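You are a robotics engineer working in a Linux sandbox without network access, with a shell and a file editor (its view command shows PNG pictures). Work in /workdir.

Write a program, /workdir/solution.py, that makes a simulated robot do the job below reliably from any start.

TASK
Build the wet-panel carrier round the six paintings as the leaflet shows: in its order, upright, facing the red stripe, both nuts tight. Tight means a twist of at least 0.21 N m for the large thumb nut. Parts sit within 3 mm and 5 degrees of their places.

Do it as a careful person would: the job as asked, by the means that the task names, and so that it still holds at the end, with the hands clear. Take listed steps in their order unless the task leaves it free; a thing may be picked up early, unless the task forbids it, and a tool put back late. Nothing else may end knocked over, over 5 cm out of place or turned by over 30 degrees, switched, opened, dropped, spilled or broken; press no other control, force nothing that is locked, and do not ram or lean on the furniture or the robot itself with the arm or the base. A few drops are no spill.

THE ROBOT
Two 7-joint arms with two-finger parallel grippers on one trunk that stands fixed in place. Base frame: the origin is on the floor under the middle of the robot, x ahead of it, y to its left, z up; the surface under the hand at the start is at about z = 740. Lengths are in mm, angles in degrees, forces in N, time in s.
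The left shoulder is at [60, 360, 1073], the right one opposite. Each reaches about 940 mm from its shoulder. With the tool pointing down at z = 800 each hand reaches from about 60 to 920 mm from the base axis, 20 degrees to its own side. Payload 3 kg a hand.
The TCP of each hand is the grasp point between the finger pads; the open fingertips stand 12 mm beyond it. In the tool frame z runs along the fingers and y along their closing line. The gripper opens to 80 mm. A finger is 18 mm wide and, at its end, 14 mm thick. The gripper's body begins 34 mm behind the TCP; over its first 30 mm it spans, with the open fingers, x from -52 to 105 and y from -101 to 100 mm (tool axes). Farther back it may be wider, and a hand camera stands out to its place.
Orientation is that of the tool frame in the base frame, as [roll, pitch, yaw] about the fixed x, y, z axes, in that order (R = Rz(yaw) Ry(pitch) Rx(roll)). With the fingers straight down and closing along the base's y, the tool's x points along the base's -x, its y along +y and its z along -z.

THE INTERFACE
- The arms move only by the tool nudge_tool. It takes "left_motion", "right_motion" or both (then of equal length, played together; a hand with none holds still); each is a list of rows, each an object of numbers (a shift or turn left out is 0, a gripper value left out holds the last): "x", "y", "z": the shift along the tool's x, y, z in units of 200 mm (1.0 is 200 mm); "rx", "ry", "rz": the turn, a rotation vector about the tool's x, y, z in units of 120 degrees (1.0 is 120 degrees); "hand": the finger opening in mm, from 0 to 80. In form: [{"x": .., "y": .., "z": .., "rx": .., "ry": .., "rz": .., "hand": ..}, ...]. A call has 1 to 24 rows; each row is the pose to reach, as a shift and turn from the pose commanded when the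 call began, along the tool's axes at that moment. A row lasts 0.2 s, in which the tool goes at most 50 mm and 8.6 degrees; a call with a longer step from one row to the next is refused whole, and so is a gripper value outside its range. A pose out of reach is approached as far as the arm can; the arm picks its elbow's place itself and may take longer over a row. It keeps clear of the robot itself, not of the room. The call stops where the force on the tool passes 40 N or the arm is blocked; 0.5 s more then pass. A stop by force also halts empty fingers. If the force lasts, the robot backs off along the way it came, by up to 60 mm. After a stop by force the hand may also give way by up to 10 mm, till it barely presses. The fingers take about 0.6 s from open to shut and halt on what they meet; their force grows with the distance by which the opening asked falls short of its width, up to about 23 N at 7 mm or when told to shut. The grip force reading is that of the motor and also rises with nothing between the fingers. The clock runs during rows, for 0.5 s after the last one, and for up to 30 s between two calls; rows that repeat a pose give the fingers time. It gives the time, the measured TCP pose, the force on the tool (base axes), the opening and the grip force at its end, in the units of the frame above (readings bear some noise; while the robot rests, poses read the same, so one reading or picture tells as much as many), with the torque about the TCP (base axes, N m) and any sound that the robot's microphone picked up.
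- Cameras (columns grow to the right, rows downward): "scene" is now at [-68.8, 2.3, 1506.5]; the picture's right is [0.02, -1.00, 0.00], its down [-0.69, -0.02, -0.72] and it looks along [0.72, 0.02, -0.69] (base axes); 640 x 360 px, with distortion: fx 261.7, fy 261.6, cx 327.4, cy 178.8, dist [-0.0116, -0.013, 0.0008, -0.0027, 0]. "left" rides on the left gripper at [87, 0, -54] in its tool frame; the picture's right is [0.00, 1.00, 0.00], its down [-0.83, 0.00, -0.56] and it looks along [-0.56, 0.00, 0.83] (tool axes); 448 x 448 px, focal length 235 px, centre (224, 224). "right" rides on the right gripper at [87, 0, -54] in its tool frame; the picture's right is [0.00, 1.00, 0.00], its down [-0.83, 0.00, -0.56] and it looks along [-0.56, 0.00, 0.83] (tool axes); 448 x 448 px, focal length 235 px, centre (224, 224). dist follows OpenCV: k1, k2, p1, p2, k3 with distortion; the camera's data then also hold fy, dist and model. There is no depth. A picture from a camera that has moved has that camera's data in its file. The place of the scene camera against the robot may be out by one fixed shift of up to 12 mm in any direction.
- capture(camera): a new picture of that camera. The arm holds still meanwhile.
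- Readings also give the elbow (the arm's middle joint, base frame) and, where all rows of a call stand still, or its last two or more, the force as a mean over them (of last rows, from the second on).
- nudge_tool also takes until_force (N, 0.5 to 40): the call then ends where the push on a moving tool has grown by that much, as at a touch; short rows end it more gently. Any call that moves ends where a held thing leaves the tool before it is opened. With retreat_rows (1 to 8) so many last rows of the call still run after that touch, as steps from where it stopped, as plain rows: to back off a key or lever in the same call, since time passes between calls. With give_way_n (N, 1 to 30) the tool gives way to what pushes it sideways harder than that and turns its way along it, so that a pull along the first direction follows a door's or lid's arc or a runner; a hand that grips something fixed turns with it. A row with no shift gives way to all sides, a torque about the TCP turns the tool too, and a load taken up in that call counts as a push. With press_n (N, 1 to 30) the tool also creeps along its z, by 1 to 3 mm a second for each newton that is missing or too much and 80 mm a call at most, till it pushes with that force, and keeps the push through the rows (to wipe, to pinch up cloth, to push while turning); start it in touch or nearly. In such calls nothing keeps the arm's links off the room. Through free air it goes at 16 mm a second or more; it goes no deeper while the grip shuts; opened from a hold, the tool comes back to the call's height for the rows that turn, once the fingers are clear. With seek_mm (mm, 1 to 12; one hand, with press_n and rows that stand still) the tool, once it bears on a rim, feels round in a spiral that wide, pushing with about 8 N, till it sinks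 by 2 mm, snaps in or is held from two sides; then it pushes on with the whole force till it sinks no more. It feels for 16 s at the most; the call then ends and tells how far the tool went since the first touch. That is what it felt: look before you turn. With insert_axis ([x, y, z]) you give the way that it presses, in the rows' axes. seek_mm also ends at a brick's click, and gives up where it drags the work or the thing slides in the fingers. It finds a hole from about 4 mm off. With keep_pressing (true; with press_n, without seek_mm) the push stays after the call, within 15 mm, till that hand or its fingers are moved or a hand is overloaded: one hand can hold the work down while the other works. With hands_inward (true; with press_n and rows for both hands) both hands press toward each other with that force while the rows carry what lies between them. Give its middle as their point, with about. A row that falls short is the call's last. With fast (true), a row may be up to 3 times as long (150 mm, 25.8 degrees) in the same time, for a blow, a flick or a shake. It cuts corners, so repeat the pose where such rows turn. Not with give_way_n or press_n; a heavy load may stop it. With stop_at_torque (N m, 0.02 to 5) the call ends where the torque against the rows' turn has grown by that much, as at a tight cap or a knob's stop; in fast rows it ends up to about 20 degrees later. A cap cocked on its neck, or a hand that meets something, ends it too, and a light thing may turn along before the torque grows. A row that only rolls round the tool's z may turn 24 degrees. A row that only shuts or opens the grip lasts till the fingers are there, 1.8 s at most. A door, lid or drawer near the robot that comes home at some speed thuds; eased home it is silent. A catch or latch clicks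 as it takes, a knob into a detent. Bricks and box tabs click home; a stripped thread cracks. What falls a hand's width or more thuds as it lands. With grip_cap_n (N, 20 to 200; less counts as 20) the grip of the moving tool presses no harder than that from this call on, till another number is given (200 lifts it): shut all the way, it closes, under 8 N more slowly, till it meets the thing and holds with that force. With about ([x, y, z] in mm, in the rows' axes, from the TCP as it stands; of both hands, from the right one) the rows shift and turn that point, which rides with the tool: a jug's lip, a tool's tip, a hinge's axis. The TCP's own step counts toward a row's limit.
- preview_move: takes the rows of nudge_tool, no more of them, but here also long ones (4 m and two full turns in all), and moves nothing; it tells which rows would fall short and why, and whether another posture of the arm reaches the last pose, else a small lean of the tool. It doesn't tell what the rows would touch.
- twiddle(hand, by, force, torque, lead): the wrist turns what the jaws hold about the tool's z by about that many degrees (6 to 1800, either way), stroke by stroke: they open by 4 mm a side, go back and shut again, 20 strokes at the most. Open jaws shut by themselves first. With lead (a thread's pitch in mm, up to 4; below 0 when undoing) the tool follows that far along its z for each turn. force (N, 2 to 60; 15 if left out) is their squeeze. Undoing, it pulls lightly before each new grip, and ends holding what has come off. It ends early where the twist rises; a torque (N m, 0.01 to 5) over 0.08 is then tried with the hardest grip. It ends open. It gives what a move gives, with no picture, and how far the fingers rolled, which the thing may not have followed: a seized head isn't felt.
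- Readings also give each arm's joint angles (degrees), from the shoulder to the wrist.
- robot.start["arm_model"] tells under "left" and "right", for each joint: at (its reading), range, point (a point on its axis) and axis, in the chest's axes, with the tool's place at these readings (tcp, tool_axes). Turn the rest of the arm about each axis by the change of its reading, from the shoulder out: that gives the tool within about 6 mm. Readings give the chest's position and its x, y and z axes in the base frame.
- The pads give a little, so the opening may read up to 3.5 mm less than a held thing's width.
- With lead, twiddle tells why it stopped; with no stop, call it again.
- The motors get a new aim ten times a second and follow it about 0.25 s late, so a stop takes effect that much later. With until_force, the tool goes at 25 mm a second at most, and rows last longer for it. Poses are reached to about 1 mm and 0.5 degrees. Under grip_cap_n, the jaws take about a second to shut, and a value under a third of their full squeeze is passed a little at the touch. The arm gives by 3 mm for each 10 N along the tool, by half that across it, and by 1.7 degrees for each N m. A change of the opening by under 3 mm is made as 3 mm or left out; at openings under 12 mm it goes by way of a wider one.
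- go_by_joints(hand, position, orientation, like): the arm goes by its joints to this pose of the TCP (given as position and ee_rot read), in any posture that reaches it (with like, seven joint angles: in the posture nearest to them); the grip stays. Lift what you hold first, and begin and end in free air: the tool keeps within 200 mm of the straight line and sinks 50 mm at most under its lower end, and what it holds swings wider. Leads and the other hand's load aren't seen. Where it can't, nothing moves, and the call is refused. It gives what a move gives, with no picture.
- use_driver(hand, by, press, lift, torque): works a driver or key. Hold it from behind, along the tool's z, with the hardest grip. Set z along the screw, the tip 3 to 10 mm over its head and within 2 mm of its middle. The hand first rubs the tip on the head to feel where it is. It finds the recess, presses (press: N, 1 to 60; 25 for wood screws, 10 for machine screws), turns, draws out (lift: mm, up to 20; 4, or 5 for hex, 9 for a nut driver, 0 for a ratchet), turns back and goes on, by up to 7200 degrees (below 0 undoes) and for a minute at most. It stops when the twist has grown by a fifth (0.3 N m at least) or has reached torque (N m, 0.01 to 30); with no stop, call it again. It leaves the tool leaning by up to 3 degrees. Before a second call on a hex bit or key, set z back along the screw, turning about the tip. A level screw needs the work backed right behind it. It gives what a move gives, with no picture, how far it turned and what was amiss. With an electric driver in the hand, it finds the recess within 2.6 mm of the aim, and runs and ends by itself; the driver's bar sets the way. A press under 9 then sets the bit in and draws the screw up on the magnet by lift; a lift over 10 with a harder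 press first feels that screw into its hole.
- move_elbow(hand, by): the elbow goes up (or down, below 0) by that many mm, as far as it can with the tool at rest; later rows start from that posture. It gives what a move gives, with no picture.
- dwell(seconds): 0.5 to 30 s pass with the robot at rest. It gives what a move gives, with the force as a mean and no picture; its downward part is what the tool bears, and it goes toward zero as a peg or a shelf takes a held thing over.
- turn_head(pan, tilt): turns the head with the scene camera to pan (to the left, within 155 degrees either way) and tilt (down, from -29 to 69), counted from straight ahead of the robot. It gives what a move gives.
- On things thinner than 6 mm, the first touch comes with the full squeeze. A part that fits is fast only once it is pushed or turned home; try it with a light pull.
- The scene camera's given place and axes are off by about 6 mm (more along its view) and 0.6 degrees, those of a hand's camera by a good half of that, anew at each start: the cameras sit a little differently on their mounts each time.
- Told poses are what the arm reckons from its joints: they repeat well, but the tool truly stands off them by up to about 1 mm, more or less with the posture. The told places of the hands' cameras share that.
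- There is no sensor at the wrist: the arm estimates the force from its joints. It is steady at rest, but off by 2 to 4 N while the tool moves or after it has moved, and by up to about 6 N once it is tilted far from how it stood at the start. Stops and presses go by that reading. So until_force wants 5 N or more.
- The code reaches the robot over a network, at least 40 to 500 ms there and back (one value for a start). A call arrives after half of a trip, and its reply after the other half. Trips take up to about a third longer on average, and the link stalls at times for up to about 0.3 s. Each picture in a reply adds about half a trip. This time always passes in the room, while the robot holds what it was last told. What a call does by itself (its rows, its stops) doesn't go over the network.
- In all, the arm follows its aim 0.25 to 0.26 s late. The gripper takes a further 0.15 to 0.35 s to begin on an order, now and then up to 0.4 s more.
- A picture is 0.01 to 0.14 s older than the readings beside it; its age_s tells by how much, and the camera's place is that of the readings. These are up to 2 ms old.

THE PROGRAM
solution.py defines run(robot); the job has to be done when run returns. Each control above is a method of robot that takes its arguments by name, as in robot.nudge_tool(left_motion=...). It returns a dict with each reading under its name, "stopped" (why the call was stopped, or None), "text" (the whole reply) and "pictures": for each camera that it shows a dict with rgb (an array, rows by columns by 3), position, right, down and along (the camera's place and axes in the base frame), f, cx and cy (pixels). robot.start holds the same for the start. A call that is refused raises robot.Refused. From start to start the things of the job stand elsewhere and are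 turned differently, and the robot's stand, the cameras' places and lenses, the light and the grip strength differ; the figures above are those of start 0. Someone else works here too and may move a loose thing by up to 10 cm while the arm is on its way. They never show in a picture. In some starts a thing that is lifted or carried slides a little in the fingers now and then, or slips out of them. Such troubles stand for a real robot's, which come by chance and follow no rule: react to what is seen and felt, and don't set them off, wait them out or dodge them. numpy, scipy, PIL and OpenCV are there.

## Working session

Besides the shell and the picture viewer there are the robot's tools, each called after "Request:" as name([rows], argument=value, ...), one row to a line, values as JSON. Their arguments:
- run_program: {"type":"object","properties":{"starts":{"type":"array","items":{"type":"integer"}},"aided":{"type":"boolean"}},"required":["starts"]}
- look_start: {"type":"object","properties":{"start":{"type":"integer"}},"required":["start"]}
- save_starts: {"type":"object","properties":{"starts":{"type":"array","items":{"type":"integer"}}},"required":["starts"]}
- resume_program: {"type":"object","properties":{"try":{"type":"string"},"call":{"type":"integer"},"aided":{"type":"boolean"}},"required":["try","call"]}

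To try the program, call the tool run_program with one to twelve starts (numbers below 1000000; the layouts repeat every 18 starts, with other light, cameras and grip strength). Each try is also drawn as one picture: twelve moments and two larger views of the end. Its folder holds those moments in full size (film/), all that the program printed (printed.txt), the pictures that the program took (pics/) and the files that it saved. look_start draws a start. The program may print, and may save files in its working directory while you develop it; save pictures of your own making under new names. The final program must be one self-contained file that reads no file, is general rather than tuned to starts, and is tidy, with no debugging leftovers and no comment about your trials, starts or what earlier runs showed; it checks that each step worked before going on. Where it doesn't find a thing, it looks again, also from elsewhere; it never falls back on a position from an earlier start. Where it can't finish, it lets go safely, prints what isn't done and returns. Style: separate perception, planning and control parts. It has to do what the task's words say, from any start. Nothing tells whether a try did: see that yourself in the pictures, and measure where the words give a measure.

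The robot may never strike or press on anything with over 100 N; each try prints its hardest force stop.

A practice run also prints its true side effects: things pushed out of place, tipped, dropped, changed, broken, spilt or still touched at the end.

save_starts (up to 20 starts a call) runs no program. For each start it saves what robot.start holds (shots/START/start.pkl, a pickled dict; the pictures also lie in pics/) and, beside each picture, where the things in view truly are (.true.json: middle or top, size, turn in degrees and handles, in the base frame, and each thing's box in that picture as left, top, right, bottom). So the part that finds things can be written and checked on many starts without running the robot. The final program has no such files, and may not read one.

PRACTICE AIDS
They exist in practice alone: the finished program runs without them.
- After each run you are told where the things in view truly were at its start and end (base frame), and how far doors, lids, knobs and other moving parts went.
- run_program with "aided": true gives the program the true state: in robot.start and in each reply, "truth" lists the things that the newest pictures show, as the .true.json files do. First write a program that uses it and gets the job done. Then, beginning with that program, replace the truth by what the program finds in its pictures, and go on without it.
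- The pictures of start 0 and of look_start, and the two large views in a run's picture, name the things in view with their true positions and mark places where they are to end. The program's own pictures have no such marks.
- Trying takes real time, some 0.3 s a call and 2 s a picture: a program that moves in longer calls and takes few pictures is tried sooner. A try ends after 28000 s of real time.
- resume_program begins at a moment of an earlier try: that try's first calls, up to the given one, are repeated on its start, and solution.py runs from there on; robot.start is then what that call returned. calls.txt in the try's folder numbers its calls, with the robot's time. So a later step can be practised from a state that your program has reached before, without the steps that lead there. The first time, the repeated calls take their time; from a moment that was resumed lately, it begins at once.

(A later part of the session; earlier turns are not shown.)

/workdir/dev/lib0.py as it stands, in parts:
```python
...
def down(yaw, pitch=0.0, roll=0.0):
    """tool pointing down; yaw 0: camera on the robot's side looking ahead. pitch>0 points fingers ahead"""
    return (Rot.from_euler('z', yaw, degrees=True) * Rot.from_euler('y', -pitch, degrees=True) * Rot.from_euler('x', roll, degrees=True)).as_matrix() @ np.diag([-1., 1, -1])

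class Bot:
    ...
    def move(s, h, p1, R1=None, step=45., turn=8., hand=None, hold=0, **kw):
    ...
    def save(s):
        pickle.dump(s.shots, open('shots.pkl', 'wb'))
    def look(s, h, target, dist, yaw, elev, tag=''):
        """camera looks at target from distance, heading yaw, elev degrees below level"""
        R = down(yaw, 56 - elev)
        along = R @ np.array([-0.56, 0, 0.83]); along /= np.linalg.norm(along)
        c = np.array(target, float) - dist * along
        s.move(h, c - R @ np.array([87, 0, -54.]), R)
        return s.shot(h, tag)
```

Request:
run_program(starts=[16], aided=true)

```text
start 16: the program ran to its end; ended at 32 s after 28 calls; force stops 0; side effects: none; picture: runs/004_start16/film.png
truly, at the start (base frame, mm): carrier floor middle [634.0, 46.0, 816.0], turned 61.0 degrees; grooved end wall middle [661.0, 486.0, 805.0], turned -111.0 degrees; plywood guard middle [443.0, 289.0, 763.0], turned -81.0 degrees; grooved end wall middle [573.0, -381.0, 805.0], turned 102.0 degrees; plywood guard middle [483.0, -195.0, 763.0], turned -91.0 degrees; landscape painting middle [583.0, -197.0, 795.0], turned -91.0 degrees; landscape painting middle [482.0, 295.0, 795.0], turned -81.0 degrees; landscape painting middle [643.0, -198.0, 795.0], turned -91.0 degrees; landscape painting middle [601.0, 315.0, 795.0], turned -81.0 degrees; landscape painting middle [523.0, -195.0, 795.0], turned -91.0 degrees; landscape painting middle [541.0, 305.0, 795.0], turned -81.0 degrees; clamping bar middle [384.0, -154.0, 746.0], turned -73.0 degrees; carrying handle middle [359.0, 224.0, 767.0], turned 75.0 degrees; large thumb nut middle [422.0, -309.0, 747.0], turned -121.0 degrees; large thumb nut middle [537.0,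 -314.0, 747.0], turned 87.0 degrees; slotted drying block middle [563.0, -196.0, 750.0], turned -91.0 degrees
truly, at the end (base frame, mm): carrier floor middle [634.0, 46.0, 816.0], turned 61.0 degrees; grooved end wall middle [661.0, 486.0, 805.0], turned -111.0 degrees; plywood guard middle [443.0, 289.0, 763.0], turned -81.0 degrees; grooved end wall middle [573.0, -381.0, 805.0], turned 102.0 degrees; plywood guard middle [483.0, -195.0, 763.0], turned -91.0 degrees; landscape painting middle [583.0, -197.0, 795.0], turned -91.0 degrees; landscape painting middle [482.0, 295.0, 795.0], turned -81.0 degrees; landscape painting middle [643.0, -198.0, 795.0], turned -91.0 degrees; landscape painting middle [601.0, 315.0, 795.0], turned -81.0 degrees; landscape painting middle [523.0, -195.0, 795.0], turned -91.0 degrees; landscape painting middle [541.0, 305.0, 795.0], turned -81.0 degrees; clamping bar middle [384.0, -154.0, 746.0], turned -73.0 degrees; carrying handle middle [359.0, 224.0, 767.0], turned 75.0 degrees; large thumb nut middle [422.0, -309.0, 747.0], turned -121.0 degrees; leaflet middle [877.0, 1.0, 873.0], turned -89.0 degrees; slotted drying block middle [522.0, 302.0, 750.0], turned -81.0 degrees
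9.4 1099.6] rot err 0.17 F [0.1, -1.3, -0.9] gap 80.0 q [16.3, 7.9, 10.1, 104.4, -1.7, 67.8, 27.0] None [] t 4.7
move right [ 650    0 1080] -> [ 6.5020e+02 -1.0000e-01  1.0805e+03] rot err 0.14 F [-0.5, -1.3, 0.3] gap 80.0 q [25.5, 14.1, 8.5, 106.9, -30.5, 37.4, 54.3] None [] t 7.0
shot 0  right
{'name': 'leaflet', 'centre': [877.0, 1.0, 873.0], 'size': [420.0, 193.0, 265.0], 'yaw': -89.0, 'tilt': 0, 'foot_top_z': [740.0, 1005.0]}
move right [ 844.3 -139.6  991.6] -> [ 844.7 -139.3  991.7] rot err 0.19 F [-0.7, 0.3, 0.4] gap 80.0 q [11.8, 39.9, 5.2, 83.3, -26.2, 25.9, 34.2] None [] t 10.2
shot 1  right
move right [842.7 -49.6 991.6] -> [843.  -49.3 993.1] rot err 0.17 F [-1.7, -1.5, 1.4] gap 80.0 q [20.1, 45.9, 3.6, 72.0, -27.0, 32.7, 39.8] None [] t 11.7
shot 2  right
move right [841.   50.4 991.6] -> [840.   51.4 991.2] rot err 0.52 F [0.9, -0.8, 0.7] gap 80.0 q [28.2, 58.6, 3.1, 49.6, -25.8, 43.6, 42.5] None [] t 13.5
shot 3  right
move right [839.4 140.4 991.6] -> [839.4  79.8 990.9] rot err 0.18 F [-2.5, -1.4, 1.7] gap 80.0 q [31.6, 72.5, 1.8, 24.5, -22.4, 54.8, 39.0] None [] t 15.2
shot 4  right
move right [809.9 139.9 933.7] -> [822.8 108.5 962.1] rot err 0.34 F [-0.5, -1.6, -0.3] gap 80.0 q [34.5, 73.9, -0.8, 26.0, -21.7, 52.6, 42.4] None [] t 16.9
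shot 5  right
move right [811.5  49.9 933.7] -> [811.1  50.1 934.1] rot err 0.32 F [-0.2, -0.2, -0.4] gap 80.0 q [31.1, 54.3, -1.8, 65.3, -27.4, 32.8, 49.2] None [] t 18.6
shot 6  right
move right [813.2 -50.1 933.7] -> [813.7 -49.2 933.4] rot err 0.36 F [-1.5, -0.8, 0.6] gap 80.0 q [24.2, 45.0, -2.1, 82.3, -27.8, 23.5, 45.1] None [] t 21.0
shot 7  right
move right [ 814.8 -140.1  933.7] -> [ 814.8 -141.2  934.4] rot err 0.20 F [-1.7, -0.3, 0.1] gap 80.0 q [16.1, 39.5, -0.9, 92.7, -27.1, 16.4, 38.3] None [] t 22.8
shot 8  right
move right [ 786.  -150.6  903.4] -> [ 785.9 -151.6  902.8] rot err 0.22 F [-1.3, 0.7, 0.5] gap 80.0 q [9.3, 40.2, 8.4, 90.6, -17.9, 33.2, 27.7] None [] t 25.2
shot 9  right
move right [784.6 -70.6 903.4] -> [784.4 -70.8 904.2] rot err 0.43 F [-2.6, -0.9, -1.4] gap 80.0 q [16.7, 44.7, 7.5, 81.9, -18.9, 38.2, 33.3] None [] t 27.6
shot 10  right
move right [782.9  29.4 903.4] -> [782.9  29.8 903.9] rot err 0.39 F [-1.5, -1.2, -1.7] gap 80.0 q [25.5, 54.3, 6.5, 64.6, -19.2, 46.5, 39.3] None [] t 30.0
shot 11  right
move right [781.1 129.3 903.4] -> [780.3 106.3 903.5] rot err 0.39 F [-0.9, 0.2, 0.4] gap 80.0 q [32.8, 73.1, 6.2, 30.3, -17.2, 62.2, 39.0] None [] t 32.0
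shot 12  right
```

```bash
cd /workdir; cat > dev/sheet.py <<'E'
import pickle,sys
from PIL import Image, ImageDraw
def sheet(run, idx, out, size=800, cols=2, crop=None):
    s=pickle.load(open(f'{run}/shots.pkl','rb'))
    rows=(len(idx)+cols-1)//cols
    M=Image.new('RGB',(size*cols,size*rows))
    for j,k in enumerate(idx):
        tag,cam,rep=s[k]
        im=Image.fromarray(rep['pictures'][cam]['rgb'])
        if cam!='scene': im=im.rotate(180)
        if crop: im=im.crop(crop)
        im=im.resize((size,int(size*im.size[1]/im.size[0])),Image.LANCZOS)
        ImageDraw.Draw(im).text((5,5),f'{k} {tag}',fill=(255,255,0))
        M.paste(im,(size*(j%cols),size*(j//cols)))
    M.save(out)
if __name__=='__main__':
    a=sys.argv
    sheet(a[1],[int(x) for x in a[2].split(',')],a[3],int(a[4]) if len(a)>4 else 800,int(a[5]) if len(a)>5 else 2, tuple(int(x) for x in a[6].split(',')) if len(a)>6 else None)
E
python3 dev/sheet.py runs/004_start16 4,2,6,8 tmp/a.png 900 2 30,100,418,448; python3 dev/sheet.py runs/004_start16 12,11,10,9 tmp/b.png 900 2 60,90,388,418
```

```text
(no output)
```

View /workdir/tmp/a.png

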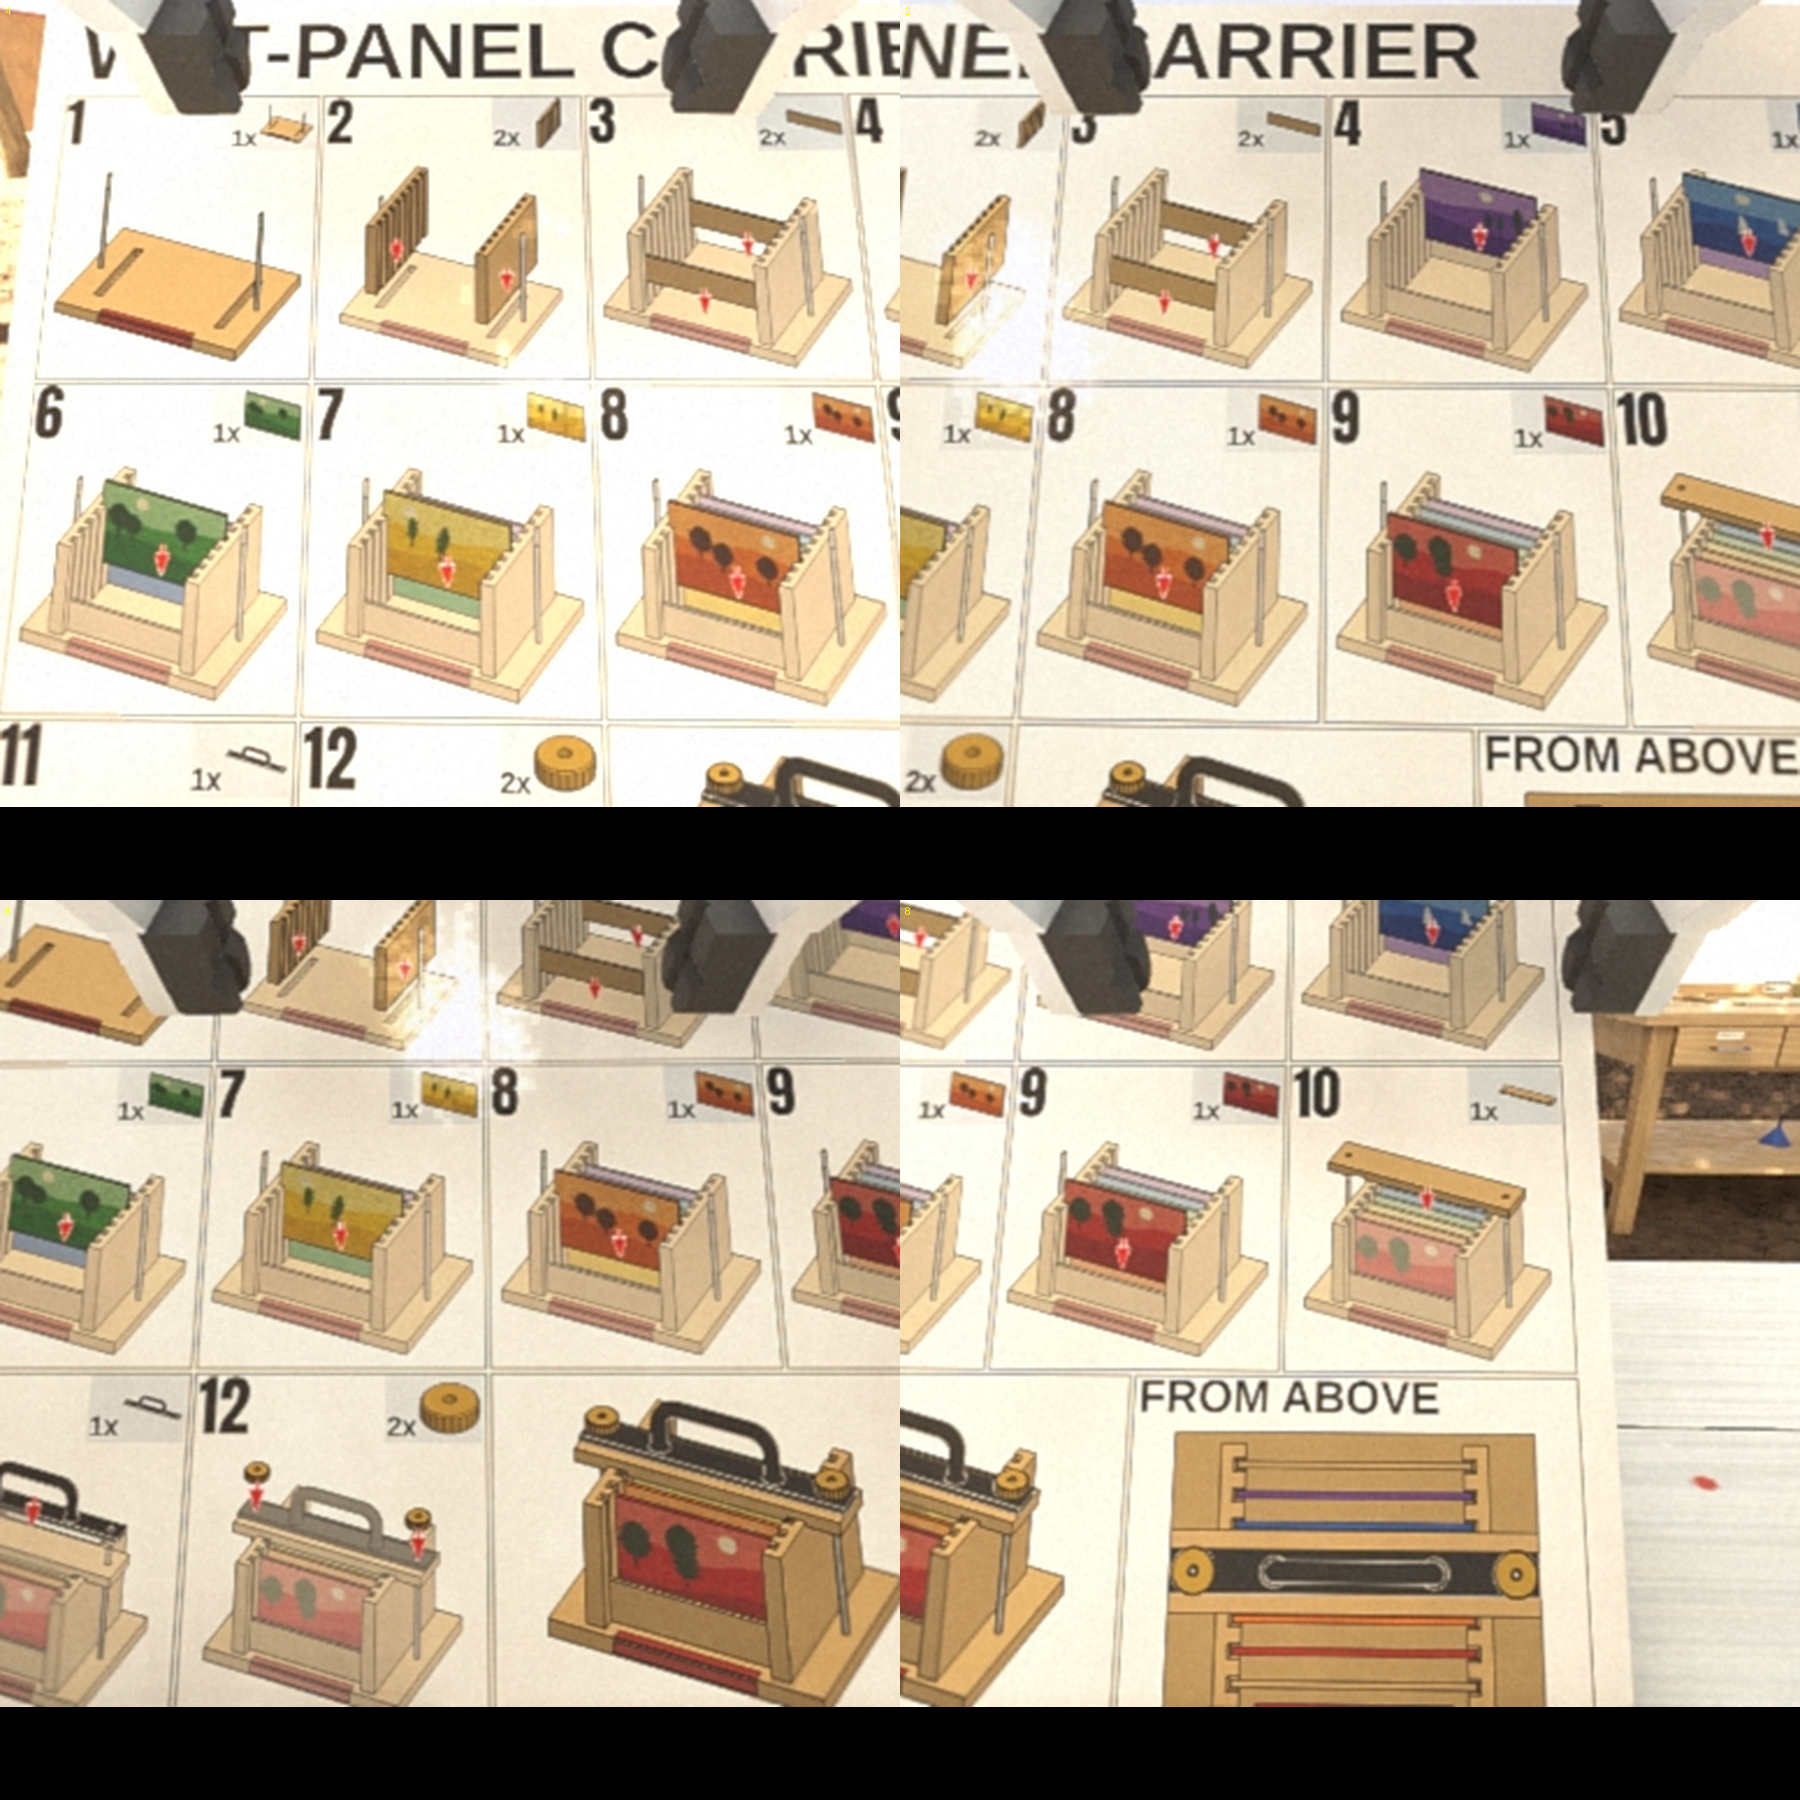

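View /workdir/tmp/b.png

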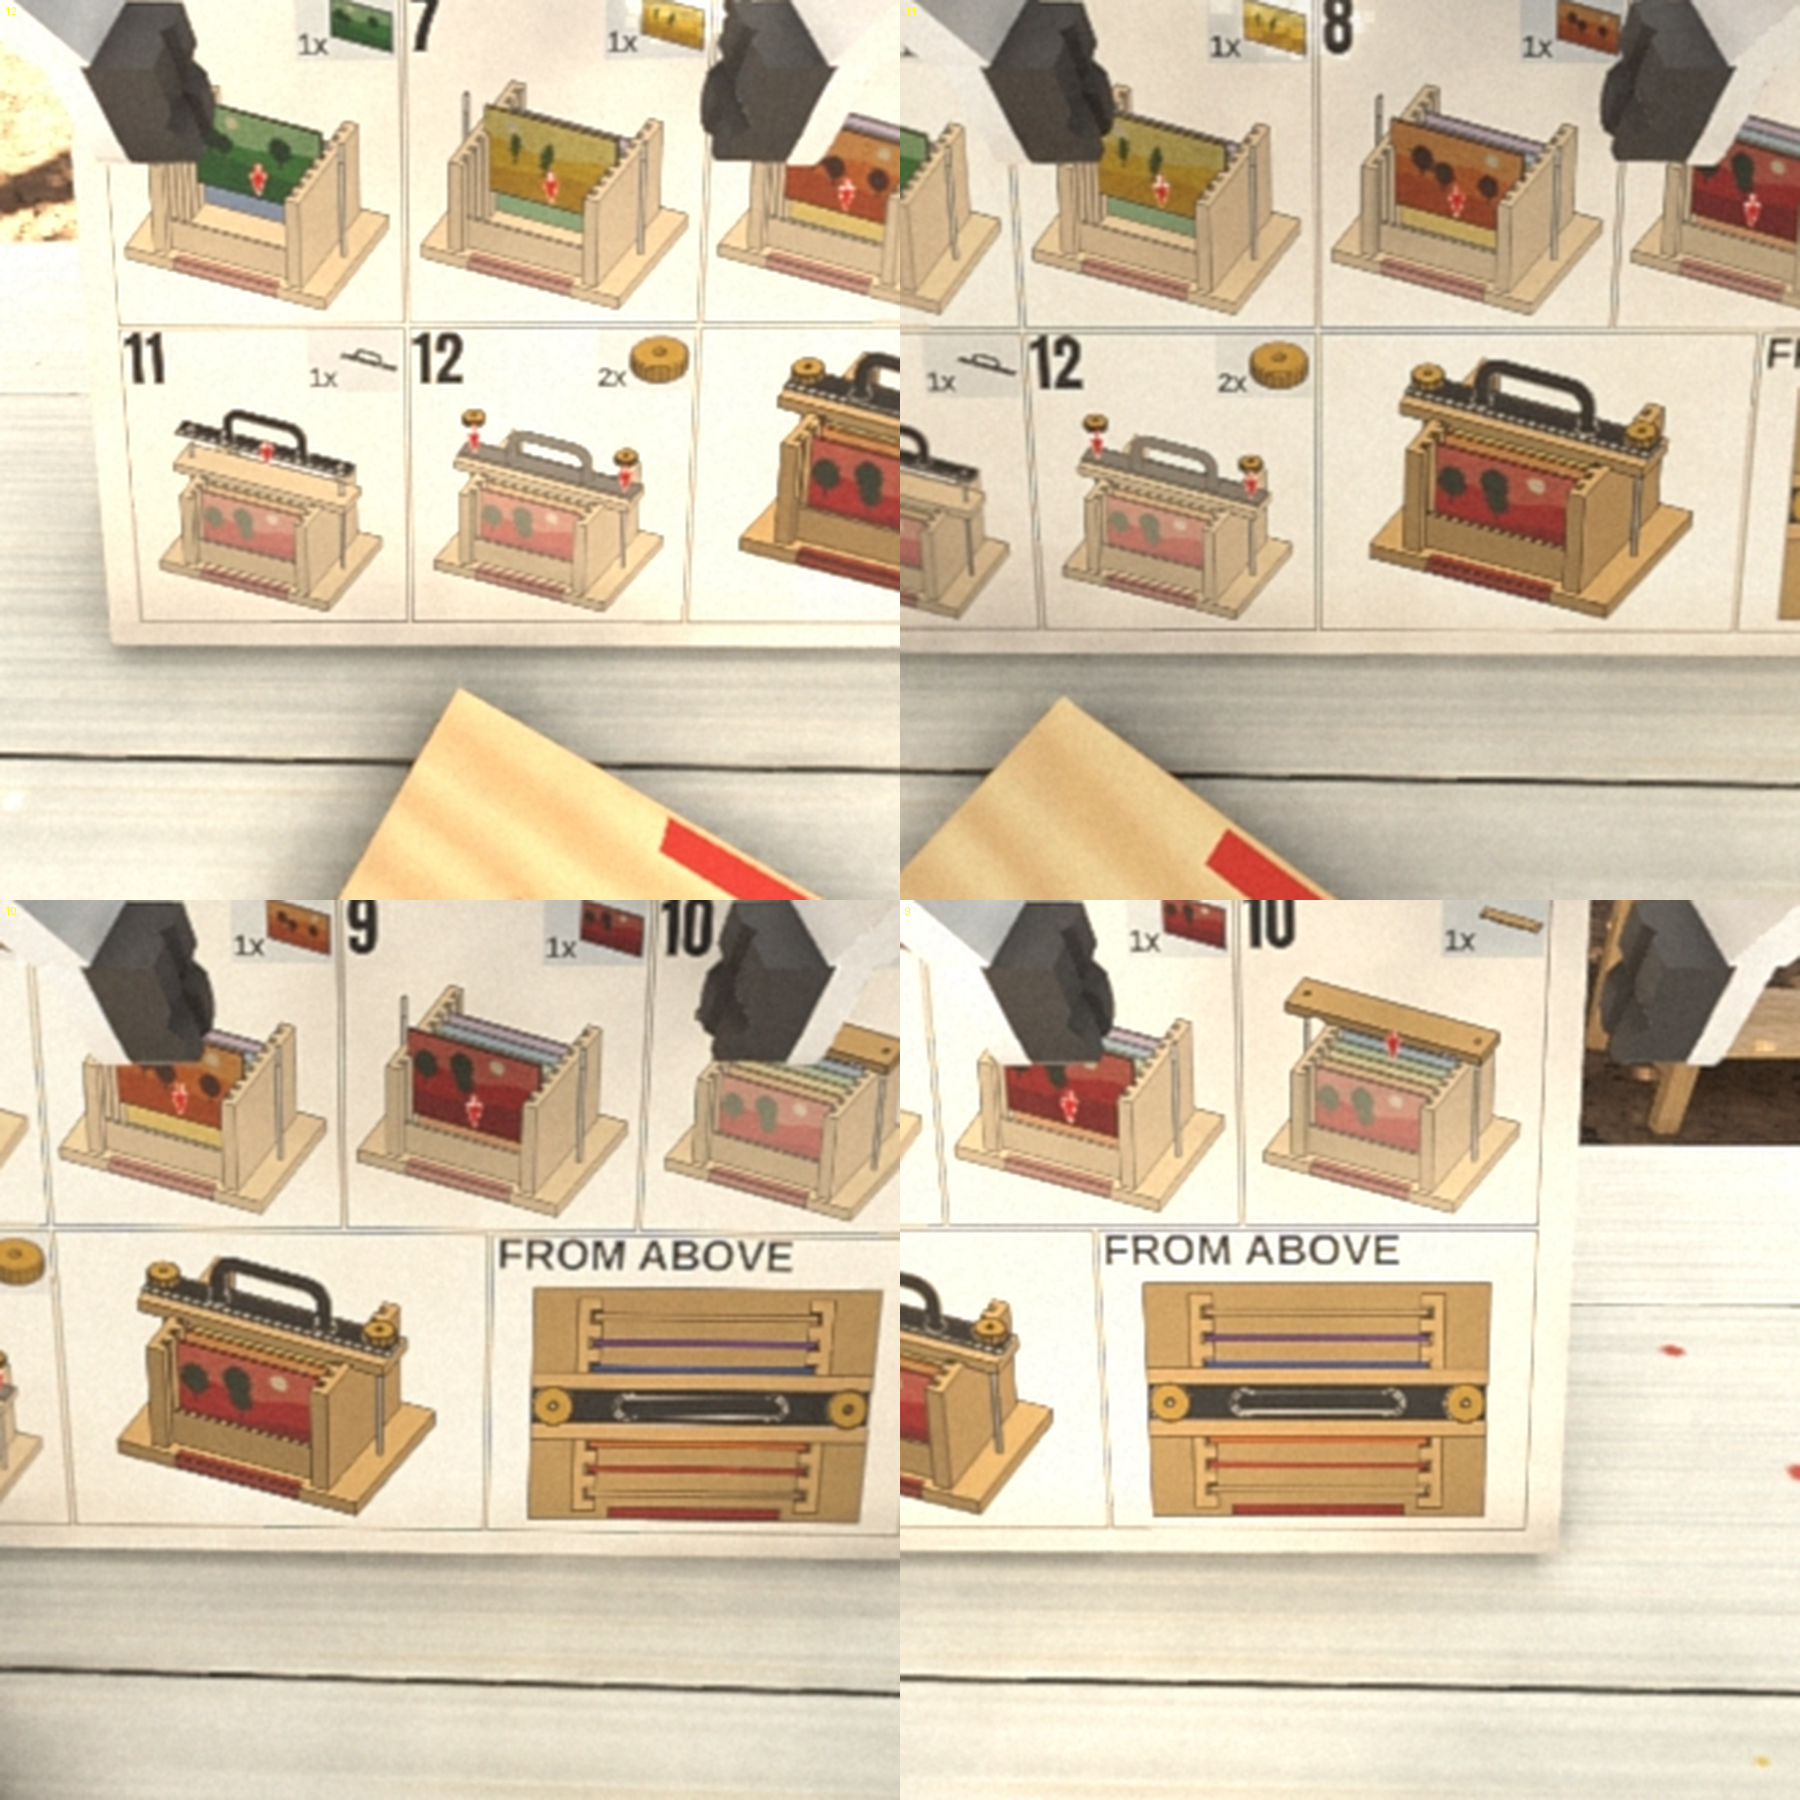

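Request:
save_starts(starts=[18,19,23,28,36,41,46,1000,5000])

```text
shots/18: start.pkl, pics/000_scene.true.json, pics/000_right.true.json, pics/000_left.true.json
shots/19: start.pkl, pics/000_scene.true.json, pics/000_right.true.json, pics/000_left.true.json
shots/23: start.pkl, pics/000_scene.true.json, pics/000_right.true.json, pics/000_left.true.json
shots/28: start.pkl, pics/000_scene.true.json, pics/000_right.true.json, pics/000_left.true.json
shots/36: start.pkl, pics/000_scene.true.json, pics/000_right.true.json, pics/000_left.true.json
shots/41: start.pkl, pics/000_scene.true.json, pics/000_right.true.json, pics/000_left.true.json
shots/46: start.pkl, pics/000_scene.true.json, pics/000_right.true.json, pics/000_left.true.json
shots/1000: start.pkl, pics/000_scene.true.json, pics/000_right.true.json, pics/000_left.true.json
shots/5000: start.pkl, pics/000_scene.true.json, pics/000_right.true.json, pics/000_left.true.json
```

```bash
cd /workdir; cat > dev/e1.py <<'E'
def run(robot):
    b = Bot(robot)
    T = robot.start['truth']
    def get(n, key): return sorted([t for t in T if t['name'] == n], key=key)[0]
    b.move('left', [450, 560, 1100], down(0))
    b.move('right', [600, -200, 1100], down(0))
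    W = get('grooved end wall', lambda t: t['centre'][1]); c = np.array(W['centre']); yaw = W['yaw']
    b.move('right', c + [0, 0, 250], down(0))
    b.look('right', c + [0, 0, 59], 160, yaw - 90, 90, 'wall top')
    b.look('right', c + [0, 0, 59], 135, yaw - 90, 75, 'wall top')
    b.move('right', c + [0, 0, 150], down(yaw-90))
    b.look('right', c + [0, 0, 50], 140, yaw - 180, 56, 'wall groove side')
    b.look('right', c + [0, 0, 30], 170, yaw - 180, 45, 'wall groove side')
    b.move('right', c + [0, 0, 200], down(0))
    b.look('right', c + [0, 0, 30], 190, yaw - 90, 40, 'wall end')
    b.move('right', c + [0, 0, 200], down(0))
    for N in [t for t in T if t['name'] == 'large thumb nut']:
        c = np.array(N['centre'])
        if c[0] < 450:
            b.move('right', c + [0, 0, 200], down(0))
            b.look('right', c + [0, 0, 7], 150, 0, 90, 'nut')
            b.look('right', c + [0, 0, 7], 130, 0, 60, 'nut')
    B = get('clamping bar', lambda t: 0); c = np.array(B['centre']); yaw = B['yaw']
    b.move('right', c + [0, 0, 200], down(0))
    b.look('right', c + [0, 0, 6], 160, yaw + 90, 85, 'bar')
    G = get('plywood guard', lambda t: t['centre'][1]); c = np.array(G['centre']); yaw = G['yaw']
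    b.look('right', c + [0, 0, 0], 190, yaw + 90, 50, 'rack')
    b.move('right', c + [0, 0, 250], down(0))
    b.look('right', c + [40, 0, 40], 190, yaw + 180, 60, 'rack')
    b.move('right', c + [0, 0, 250], down(0))
    F = get('carrier floor', lambda t: 0); c = np.array(F['centre']); yaw = F['yaw']; c[2] = 754
    b.move('right', c + [-50, -50, 270], down(0))
    b.look('right', c, 270, yaw - 90, 85, 'floor')
    b.look('right', c, 250, yaw - 90, 56, 'floor')
    b.look('right', c, 200, yaw - 90, 56, 'floor')
    b.move('right', c + [-50, -50, 270], down(0))
    b.look('right', c + [0,0,60], 250, yaw, 56, 'floor')
    b.move('right', [500, -400, 1100], down(0))
    H = get('carrying handle', lambda t: 0); c = np.array(H['centre']); yaw = H['yaw']
    b.move('left', c + [50, 0, 280], down(0))
    b.look('left', c, 180, yaw - 90, 88, 'handle')
    b.look('left', c, 170, yaw - 90, 50, 'handle')
    b.save()
E
cat dev/lib0.py dev/e1.py > solution.py
```

```text
(no output)
```

Request:
run_program(starts=[16], aided=true)

```text
start 16: the program ran to its end; ended at 67 s after 46 calls; force stops 1, the hardest at 40 N; side effects: none; picture: runs/006_start16/film.png
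truly, at the start (base frame, mm): carrier floor middle [634.0, 46.0, 816.0], turned 61.0 degrees; grooved end wall middle [661.0, 486.0, 805.0], turned -111.0 degrees; plywood guard middle [443.0, 289.0, 763.0], turned -81.0 degrees; grooved end wall middle [573.0, -381.0, 805.0], turned 102.0 degrees; plywood guard middle [483.0, -195.0, 763.0], turned -91.0 degrees; landscape painting middle [583.0, -197.0, 795.0], turned -91.0 degrees; landscape painting middle [482.0, 295.0, 795.0], turned -81.0 degrees; landscape painting middle [643.0, -198.0, 795.0], turned -91.0 degrees; landscape painting middle [601.0, 315.0, 795.0], turned -81.0 degrees; landscape painting middle [523.0, -195.0, 795.0], turned -91.0 degrees; landscape painting middle [541.0, 305.0, 795.0], turned -81.0 degrees; clamping bar middle [384.0, -154.0, 746.0], turned -73.0 degrees; carrying handle middle [359.0, 224.0, 767.0], turned 75.0 degrees; large thumb nut middle [422.0, -309.0, 747.0], turned -121.0 degrees; large thumb nut middle [537.0, -314.0, 747.0], turned 87.0 degrees; slotted drying block middle [563.0, -196.0, 750.0], turned -91.0 degrees
truly, at the end (base frame, mm): carrier floor middle [634.0, 46.0, 816.0], turned 61.0 degrees; grooved end wall middle [661.0, 486.0, 805.0], turned -111.0 degrees; plywood guard middle [443.0, 289.0, 763.0], turned -81.0 degrees; grooved end wall middle [578.0, -381.0, 805.0], turned 102.0 degrees; plywood guard middle [483.0, -195.0, 763.0], turned -91.0 degrees; landscape painting middle [583.0, -197.0, 795.0], turned -91.0 degrees; landscape painting middle [482.0, 295.0, 795.0], turned -81.0 degrees; landscape painting middle [643.0, -198.0, 795.0], turned -91.0 degrees; landscape painting middle [601.0, 315.0, 795.0], turned -81.0 degrees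; landscape painting middle [523.0, -195.0, 795.0], turned -91.0 degrees; landscape painting middle [541.0, 305.0, 795.0], turned -81.0 degrees; clamping bar middle [384.0, -154.0, 746.0], turned -73.0 degrees; carrying handle middle [359.0, 224.0, 767.0], turned 75.0 degrees; large thumb nut middle [422.0, -309.0, 747.0], turned -121.0 degrees; large thumb nut middle [537.0, -314.0, 747.0], turned 87.0 degrees; slotted drying block middle [522.0, 302.0, 750.0], turned -81.0 degrees
42 F [-0.2, -0.4, -1.4] gap 80.0 q [20.4, 19.9, 8.3, 131.7, 3.8, 57.1, 8.8] None [] t 31.4
shot 7 bar right
move right [ 453.  -194.5  863.9] -> [ 452.9 -193.7  864.9] rot err 0.24 F [-2.6, -0.3, -0.7] gap 80.0 q [20.5, 2.4, 2.0, 155.0, -8.5, 17.1, 31.6] None [] t 33.5
shot 8 rack right
move right [ 483. -195. 1013.] -> [ 483.4 -194.9 1012.8] rot err 0.35 F [0.2, 0.1, -1.0] gap 80.0 q [20.0, -11.5, 1.3, 140.7, 0.2, 51.0, 21.0] None [] t 35.5
move right [ 522.8 -207.   907.6] -> [ 522.7 -206.7  907.2] rot err 0.22 F [-0.2, 0.6, -0.6] gap 80.0 q [20.3, 5.6, -1.3, 138.7, -5.9, 37.1, -65.3] None [] t 38.6
shot 9 rack right
move right [ 483. -195. 1013.] -> [ 482.8 -194.4 1012.9] rot err 0.47 F [1.0, 0.5, -2.4] gap 80.0 q [18.9, -11.6, 2.5, 140.8, 0.4, 51.1, 21.4] None [] t 42.1
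move right [ 584.   -4. 1024.] -> [ 584.1   -4.6 1025.3] rot err 0.24 F [-0.9, -0.7, -1.1] gap 80.0 q [28.8, 16.9, 5.9, 103.0, -2.0, 60.1, 35.6] None [] t 44.6
move right [657.   33.2 933.6] -> [656.7  33.6 933.5] rot err 0.54 F [0.5, -1.8, -2.8] gap 80.0 q [22.6, 50.6, 7.4, 61.9, 18.1, 84.4, 52.3] None [] t 46.6
shot 10 floor right
move right [587.8  71.6 907.2] -> [588.6  71.5 906.4] rot err 0.24 F [-1.6, -0.5, -1.1] gap 80.0 q [40.0, 33.7, -0.9, 95.1, 0.7, 51.3, 68.0] None [] t 49.3
shot 11 floor right
move right [612.3  58.1 865.8] -> [611.3  59.3 866.1] rot err 0.24 F [-0.9, -0.8, -0.8] gap 80.0 q [38.2, 39.0, -1.1, 92.6, 1.0, 48.5, 65.8] None [] t 51.5
shot 12 floor right
move right [ 584.   -4. 1024.] -> [ 583.5   -5.  1024.2] rot err 0.36 F [0.0, 0.6, -0.3] gap 80.0 q [31.3, 16.7, 3.2, 103.3, -1.2, 59.7, 34.8] None [] t 53.4
move right [ 6.084e+02 -2.000e-01  9.672e+02] -> [6.088e+02 8.000e-01 9.667e+02] rot err 0.51 F [-2.5, -2.0, -0.3] gap 80.0 q [23.6, 25.1, 10.9, 100.1, -5.0, 55.5, -24.7] None [] t 55.7
shot 13 floor right
move right [ 500 -400 1100] -> [ 498.4 -400.  1101.7] rot err 0.50 F [-1.3, -0.2, -1.8] gap 80.0 q [1.9, -20.3, -6.4, 135.5, -2.7, 64.3, -3.0] None [] t 58.9
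move left [ 409.  224. 1047.] -> [ 409.   225.2 1046.4] rot err 0.10 F [-1.4, 1.2, -1.2] gap 80.0 q [12.4, -29.5, 8.5, 151.5, 4.9, 57.9, 17.1] None [] t 62.0
move left [396.5 213.9 855. ] -> [397.1 214.7 855.2] rot err 0.14 F [0.4, 0.2, 1.8] gap 80.0 q [13.5, 10.6, 8.2, 139.6, 2.4, 61.8, 5.3] None [] t 63.7
shot 14 handle left
move left [342.5 228.4 852.6] -> [342.6 227.9 852.4] rot err 0.24 F [0.6, 1.2, 0.1] gap 80.0 q [-11.6, -12.9, 49.6, 173.3, 39.4, 11.9, -15.6] None [] t 66.7
shot 15 handle left
```

```bash
cd /workdir; grep -v None runs/006_start16/printed.txt | grep move | cut -c1-500; cat > dev/truth.py <<'E'
import json,pickle
def things(i):
    seen={}
    for c in ['scene','left','right']:
        d=json.load(open(f'/workdir/shots/{i}/pics/000_{c}.true.json'))
        for t in d['things']:
            seen[(t['name'],tuple(t['centre']))]=t
    return list(seen.values())
E
cd dev; python3 - <<'E'
from truth import *
for i in [0,18,36,1,19,5,23,41,10,28,46,1000,14,5000]:
    T=things(i); s=pickle.load(open(f'../shots/{i}/start.pkl','rb'))
    print(i,i%18,[(t['centre'][:2],t['yaw']) for t in T if t['name'] in('carrier floor','clamping bar')], s['right_position'], s['pictures']['right']['f'],s['pictures']['left']['f'],s['pictures']['scene']['f'], s['pictures']['scene']['position'])
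E
cd ..; python3 dev/sheet.py runs/006_start16 0,1,2,3 tmp/a.png 800 2
```

```text
move right [ 463.9 -309.   810.6] -> [ 458.1 -308.7  828.1] rot err 4.13 F [0.3, -1.2, -1.3] gap 80.0 q [7.9, 17.4, -1.6, 134.3, 4.1, 58.3, 3.6] stopped in row 5 (right hand): the force on the tool passed its limit at 40 N (the readings are from after the stop); the commanded pose is now the measured one [] t 25.8
0 0 [([806.0, 86.0], 127.0), ([611.0, 39.0], 90.0)] [592.3, -164.5, 1011.0] 234.8 234.8 261.7 [ -68.8    2.3 1506.5]
18 0 [([806.0, 86.0], 127.0), ([611.0, 39.0], 90.0)] [559.6, -224.1, 1082.8] 234.8 234.8 259.1 [ -69.9   11.6 1505.8]
36 0 [([806.0, 86.0], 127.0), ([611.0, 39.0], 90.0)] [587.2, -231.0, 1019.6] 234.8 234.8 270.3 [-7.0500e+01  1.3000e+00  1.5037e+03]
1 1 [([658.0, 95.0], 97.0), ([481.0, 116.0], 78.0)] [552.9, -154.6, 1039.9] 234.8 234.8 262.9 [ -71.9    4.8 1501.8]
19 1 [([658.0, 95.0], 97.0), ([480.0, 116.0], 78.0)] [399.6, -606.7, 994.1] 234.8 234.8 319.7 [ -72.4   12.3 1502.1]
5 5 [([729.0, 33.0], -177.0), ([520.0, -121.0], -77.0)] [538.3, -161.8, 1050.5] 234.8 234.8 276.8 [ -72.4   10.9 1501.7]
23 5 [([729.0, 33.0], -177.0), ([520.0, -121.0], -77.0)] [518.5, -223.6, 1057.0] 234.8 234.8 285.3 [ -72.2    7.9 1501.6]
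41 5 [([729.0, 33.0], -177.0), ([520.0, -121.0], -77.0)] [556.8, -219.4, 1061.3] 234.8 234.8 274.3 [ -72.9   10.1 1500.9]
10 10 [([782.0, 219.0], -83.0), ([609.0, 197.0], -92.0)] [661.9, -151.9, 1077.8] 234.8 234.8 282.6 [ -70.5   14.  1505.4]
28 10 [([782.0, 219.0], -83.0), ([609.0, 197.0], -92.0)] [510.2, -73.0, 1005.7] 234.8 234.8 278.6 [ -73.1   22.6 1504. ]
46 10 [([782.0, 219.0], -83.0), ([609.0, 197.0], -92.0)] [600.2, -121.1, 1082.6] 234.8 234.8 304.8 [ -71.1   20.7 1506.6]
1000 10 [([782.0, 219.0], -83.0), ([609.0, 197.0], -92.0)] [425.6, -566.5, 990.2] 234.8 234.8 266.2 [ -73.2   44.6 1518. ]
14 14 [([635.0, 73.0], 17.0), ([443.0, 107.0], -97.0)] [520.5, -188.6, 990.9] 234.8 234.8 311.8 [ -72.9    6.7 1500.4]
5000 14 [([635.0, 73.0], 17.0), ([443.0, 107.0], -97.0)] [538.2, -168.1, 1050.3] 234.8 234.8 276.8 [ -72.6    4.6 1500.7]
```

View /workdir/tmp/a.png

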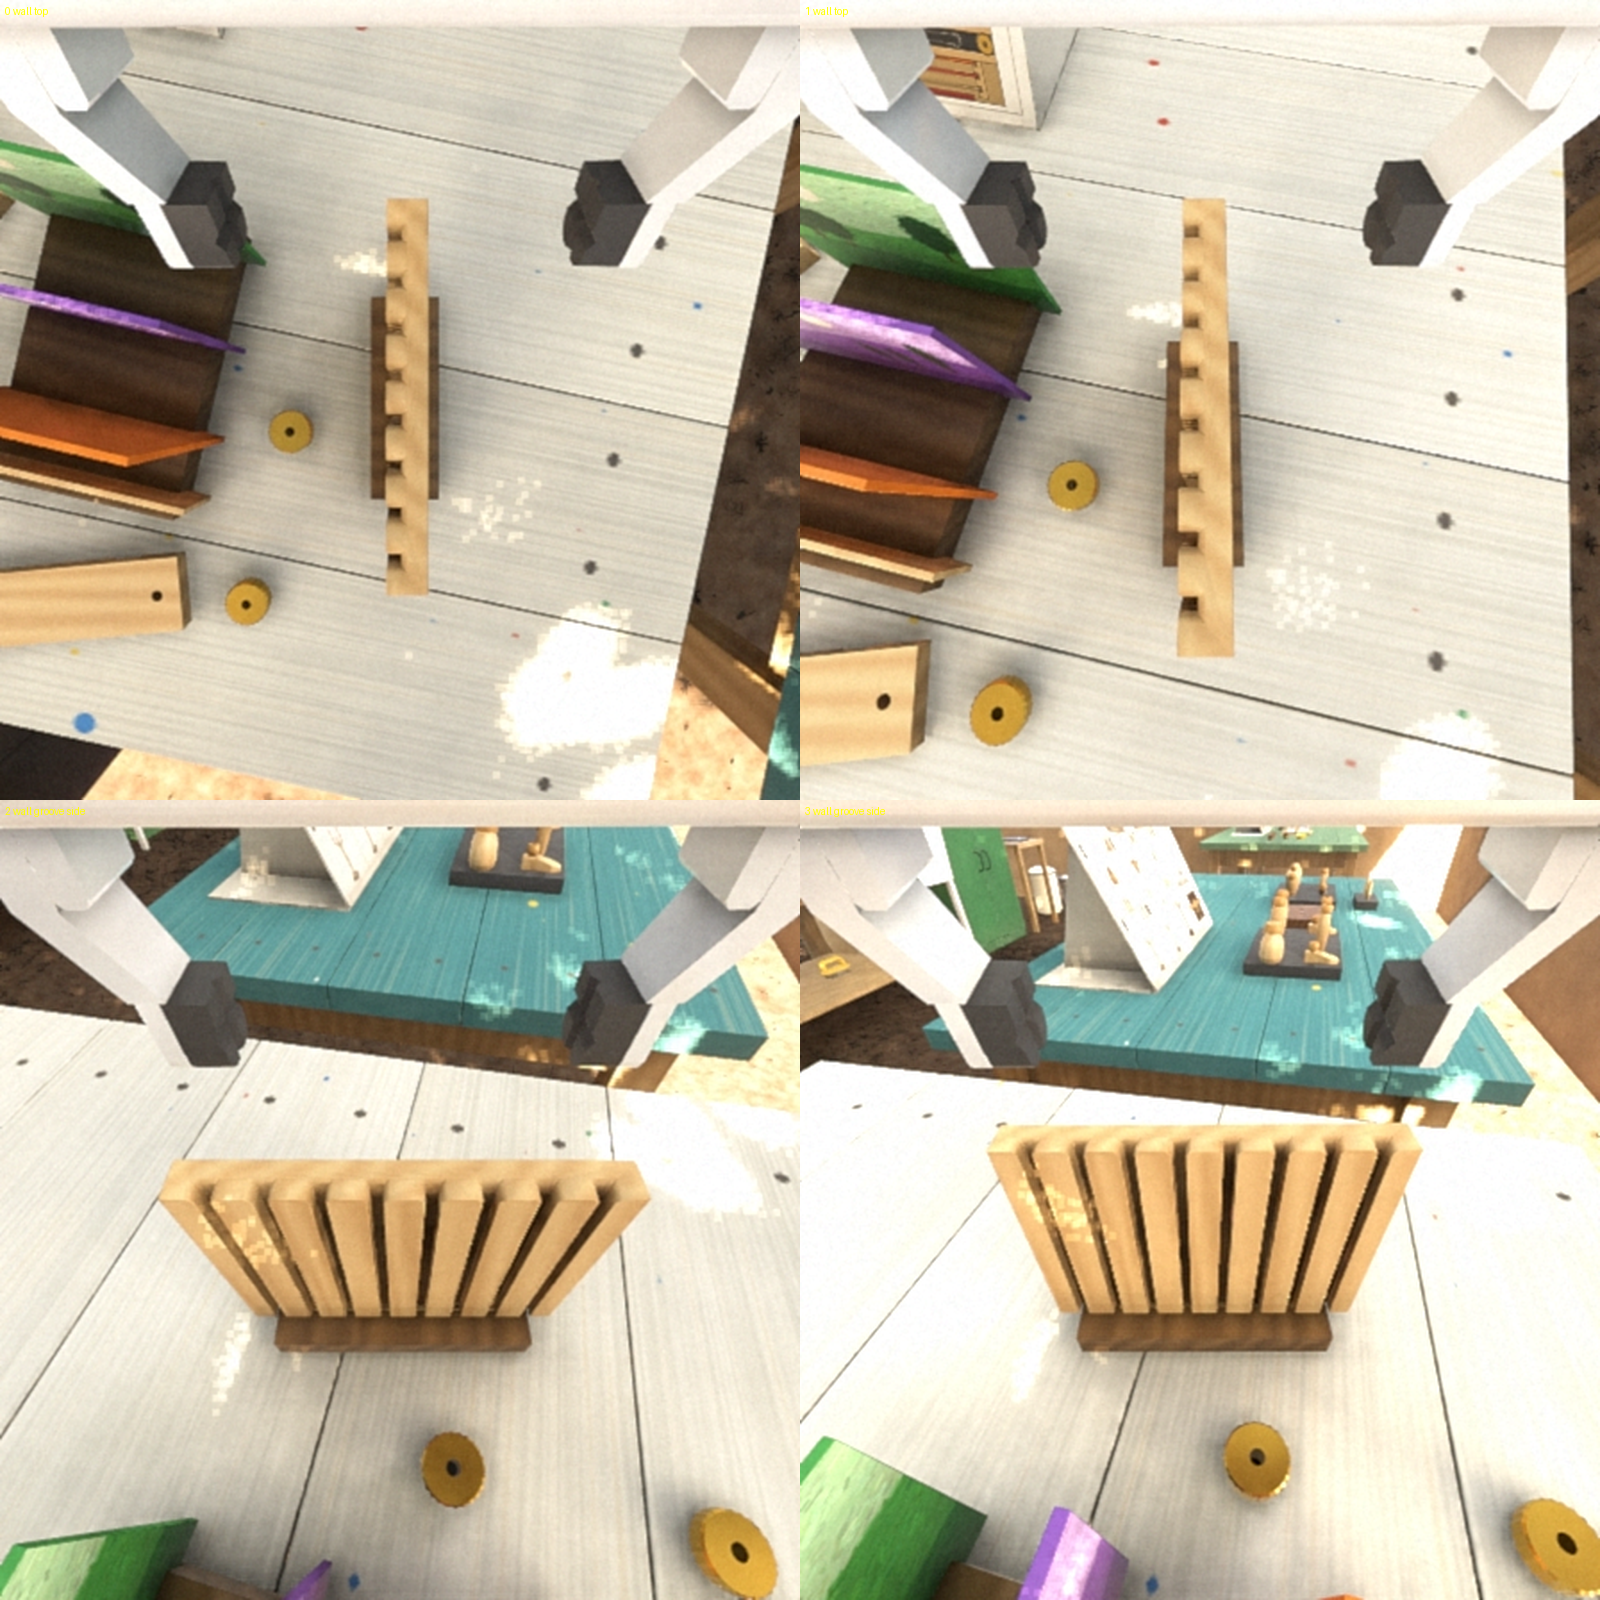

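```bash
cd /workdir; python3 dev/sheet.py runs/006_start16 4,6,7,8,9,10 tmp/a.png 640 3; python3 dev/sheet.py runs/006_start16 11,12,13,14,15,5 tmp/b.png 640 3
```

```text
(no output)
```

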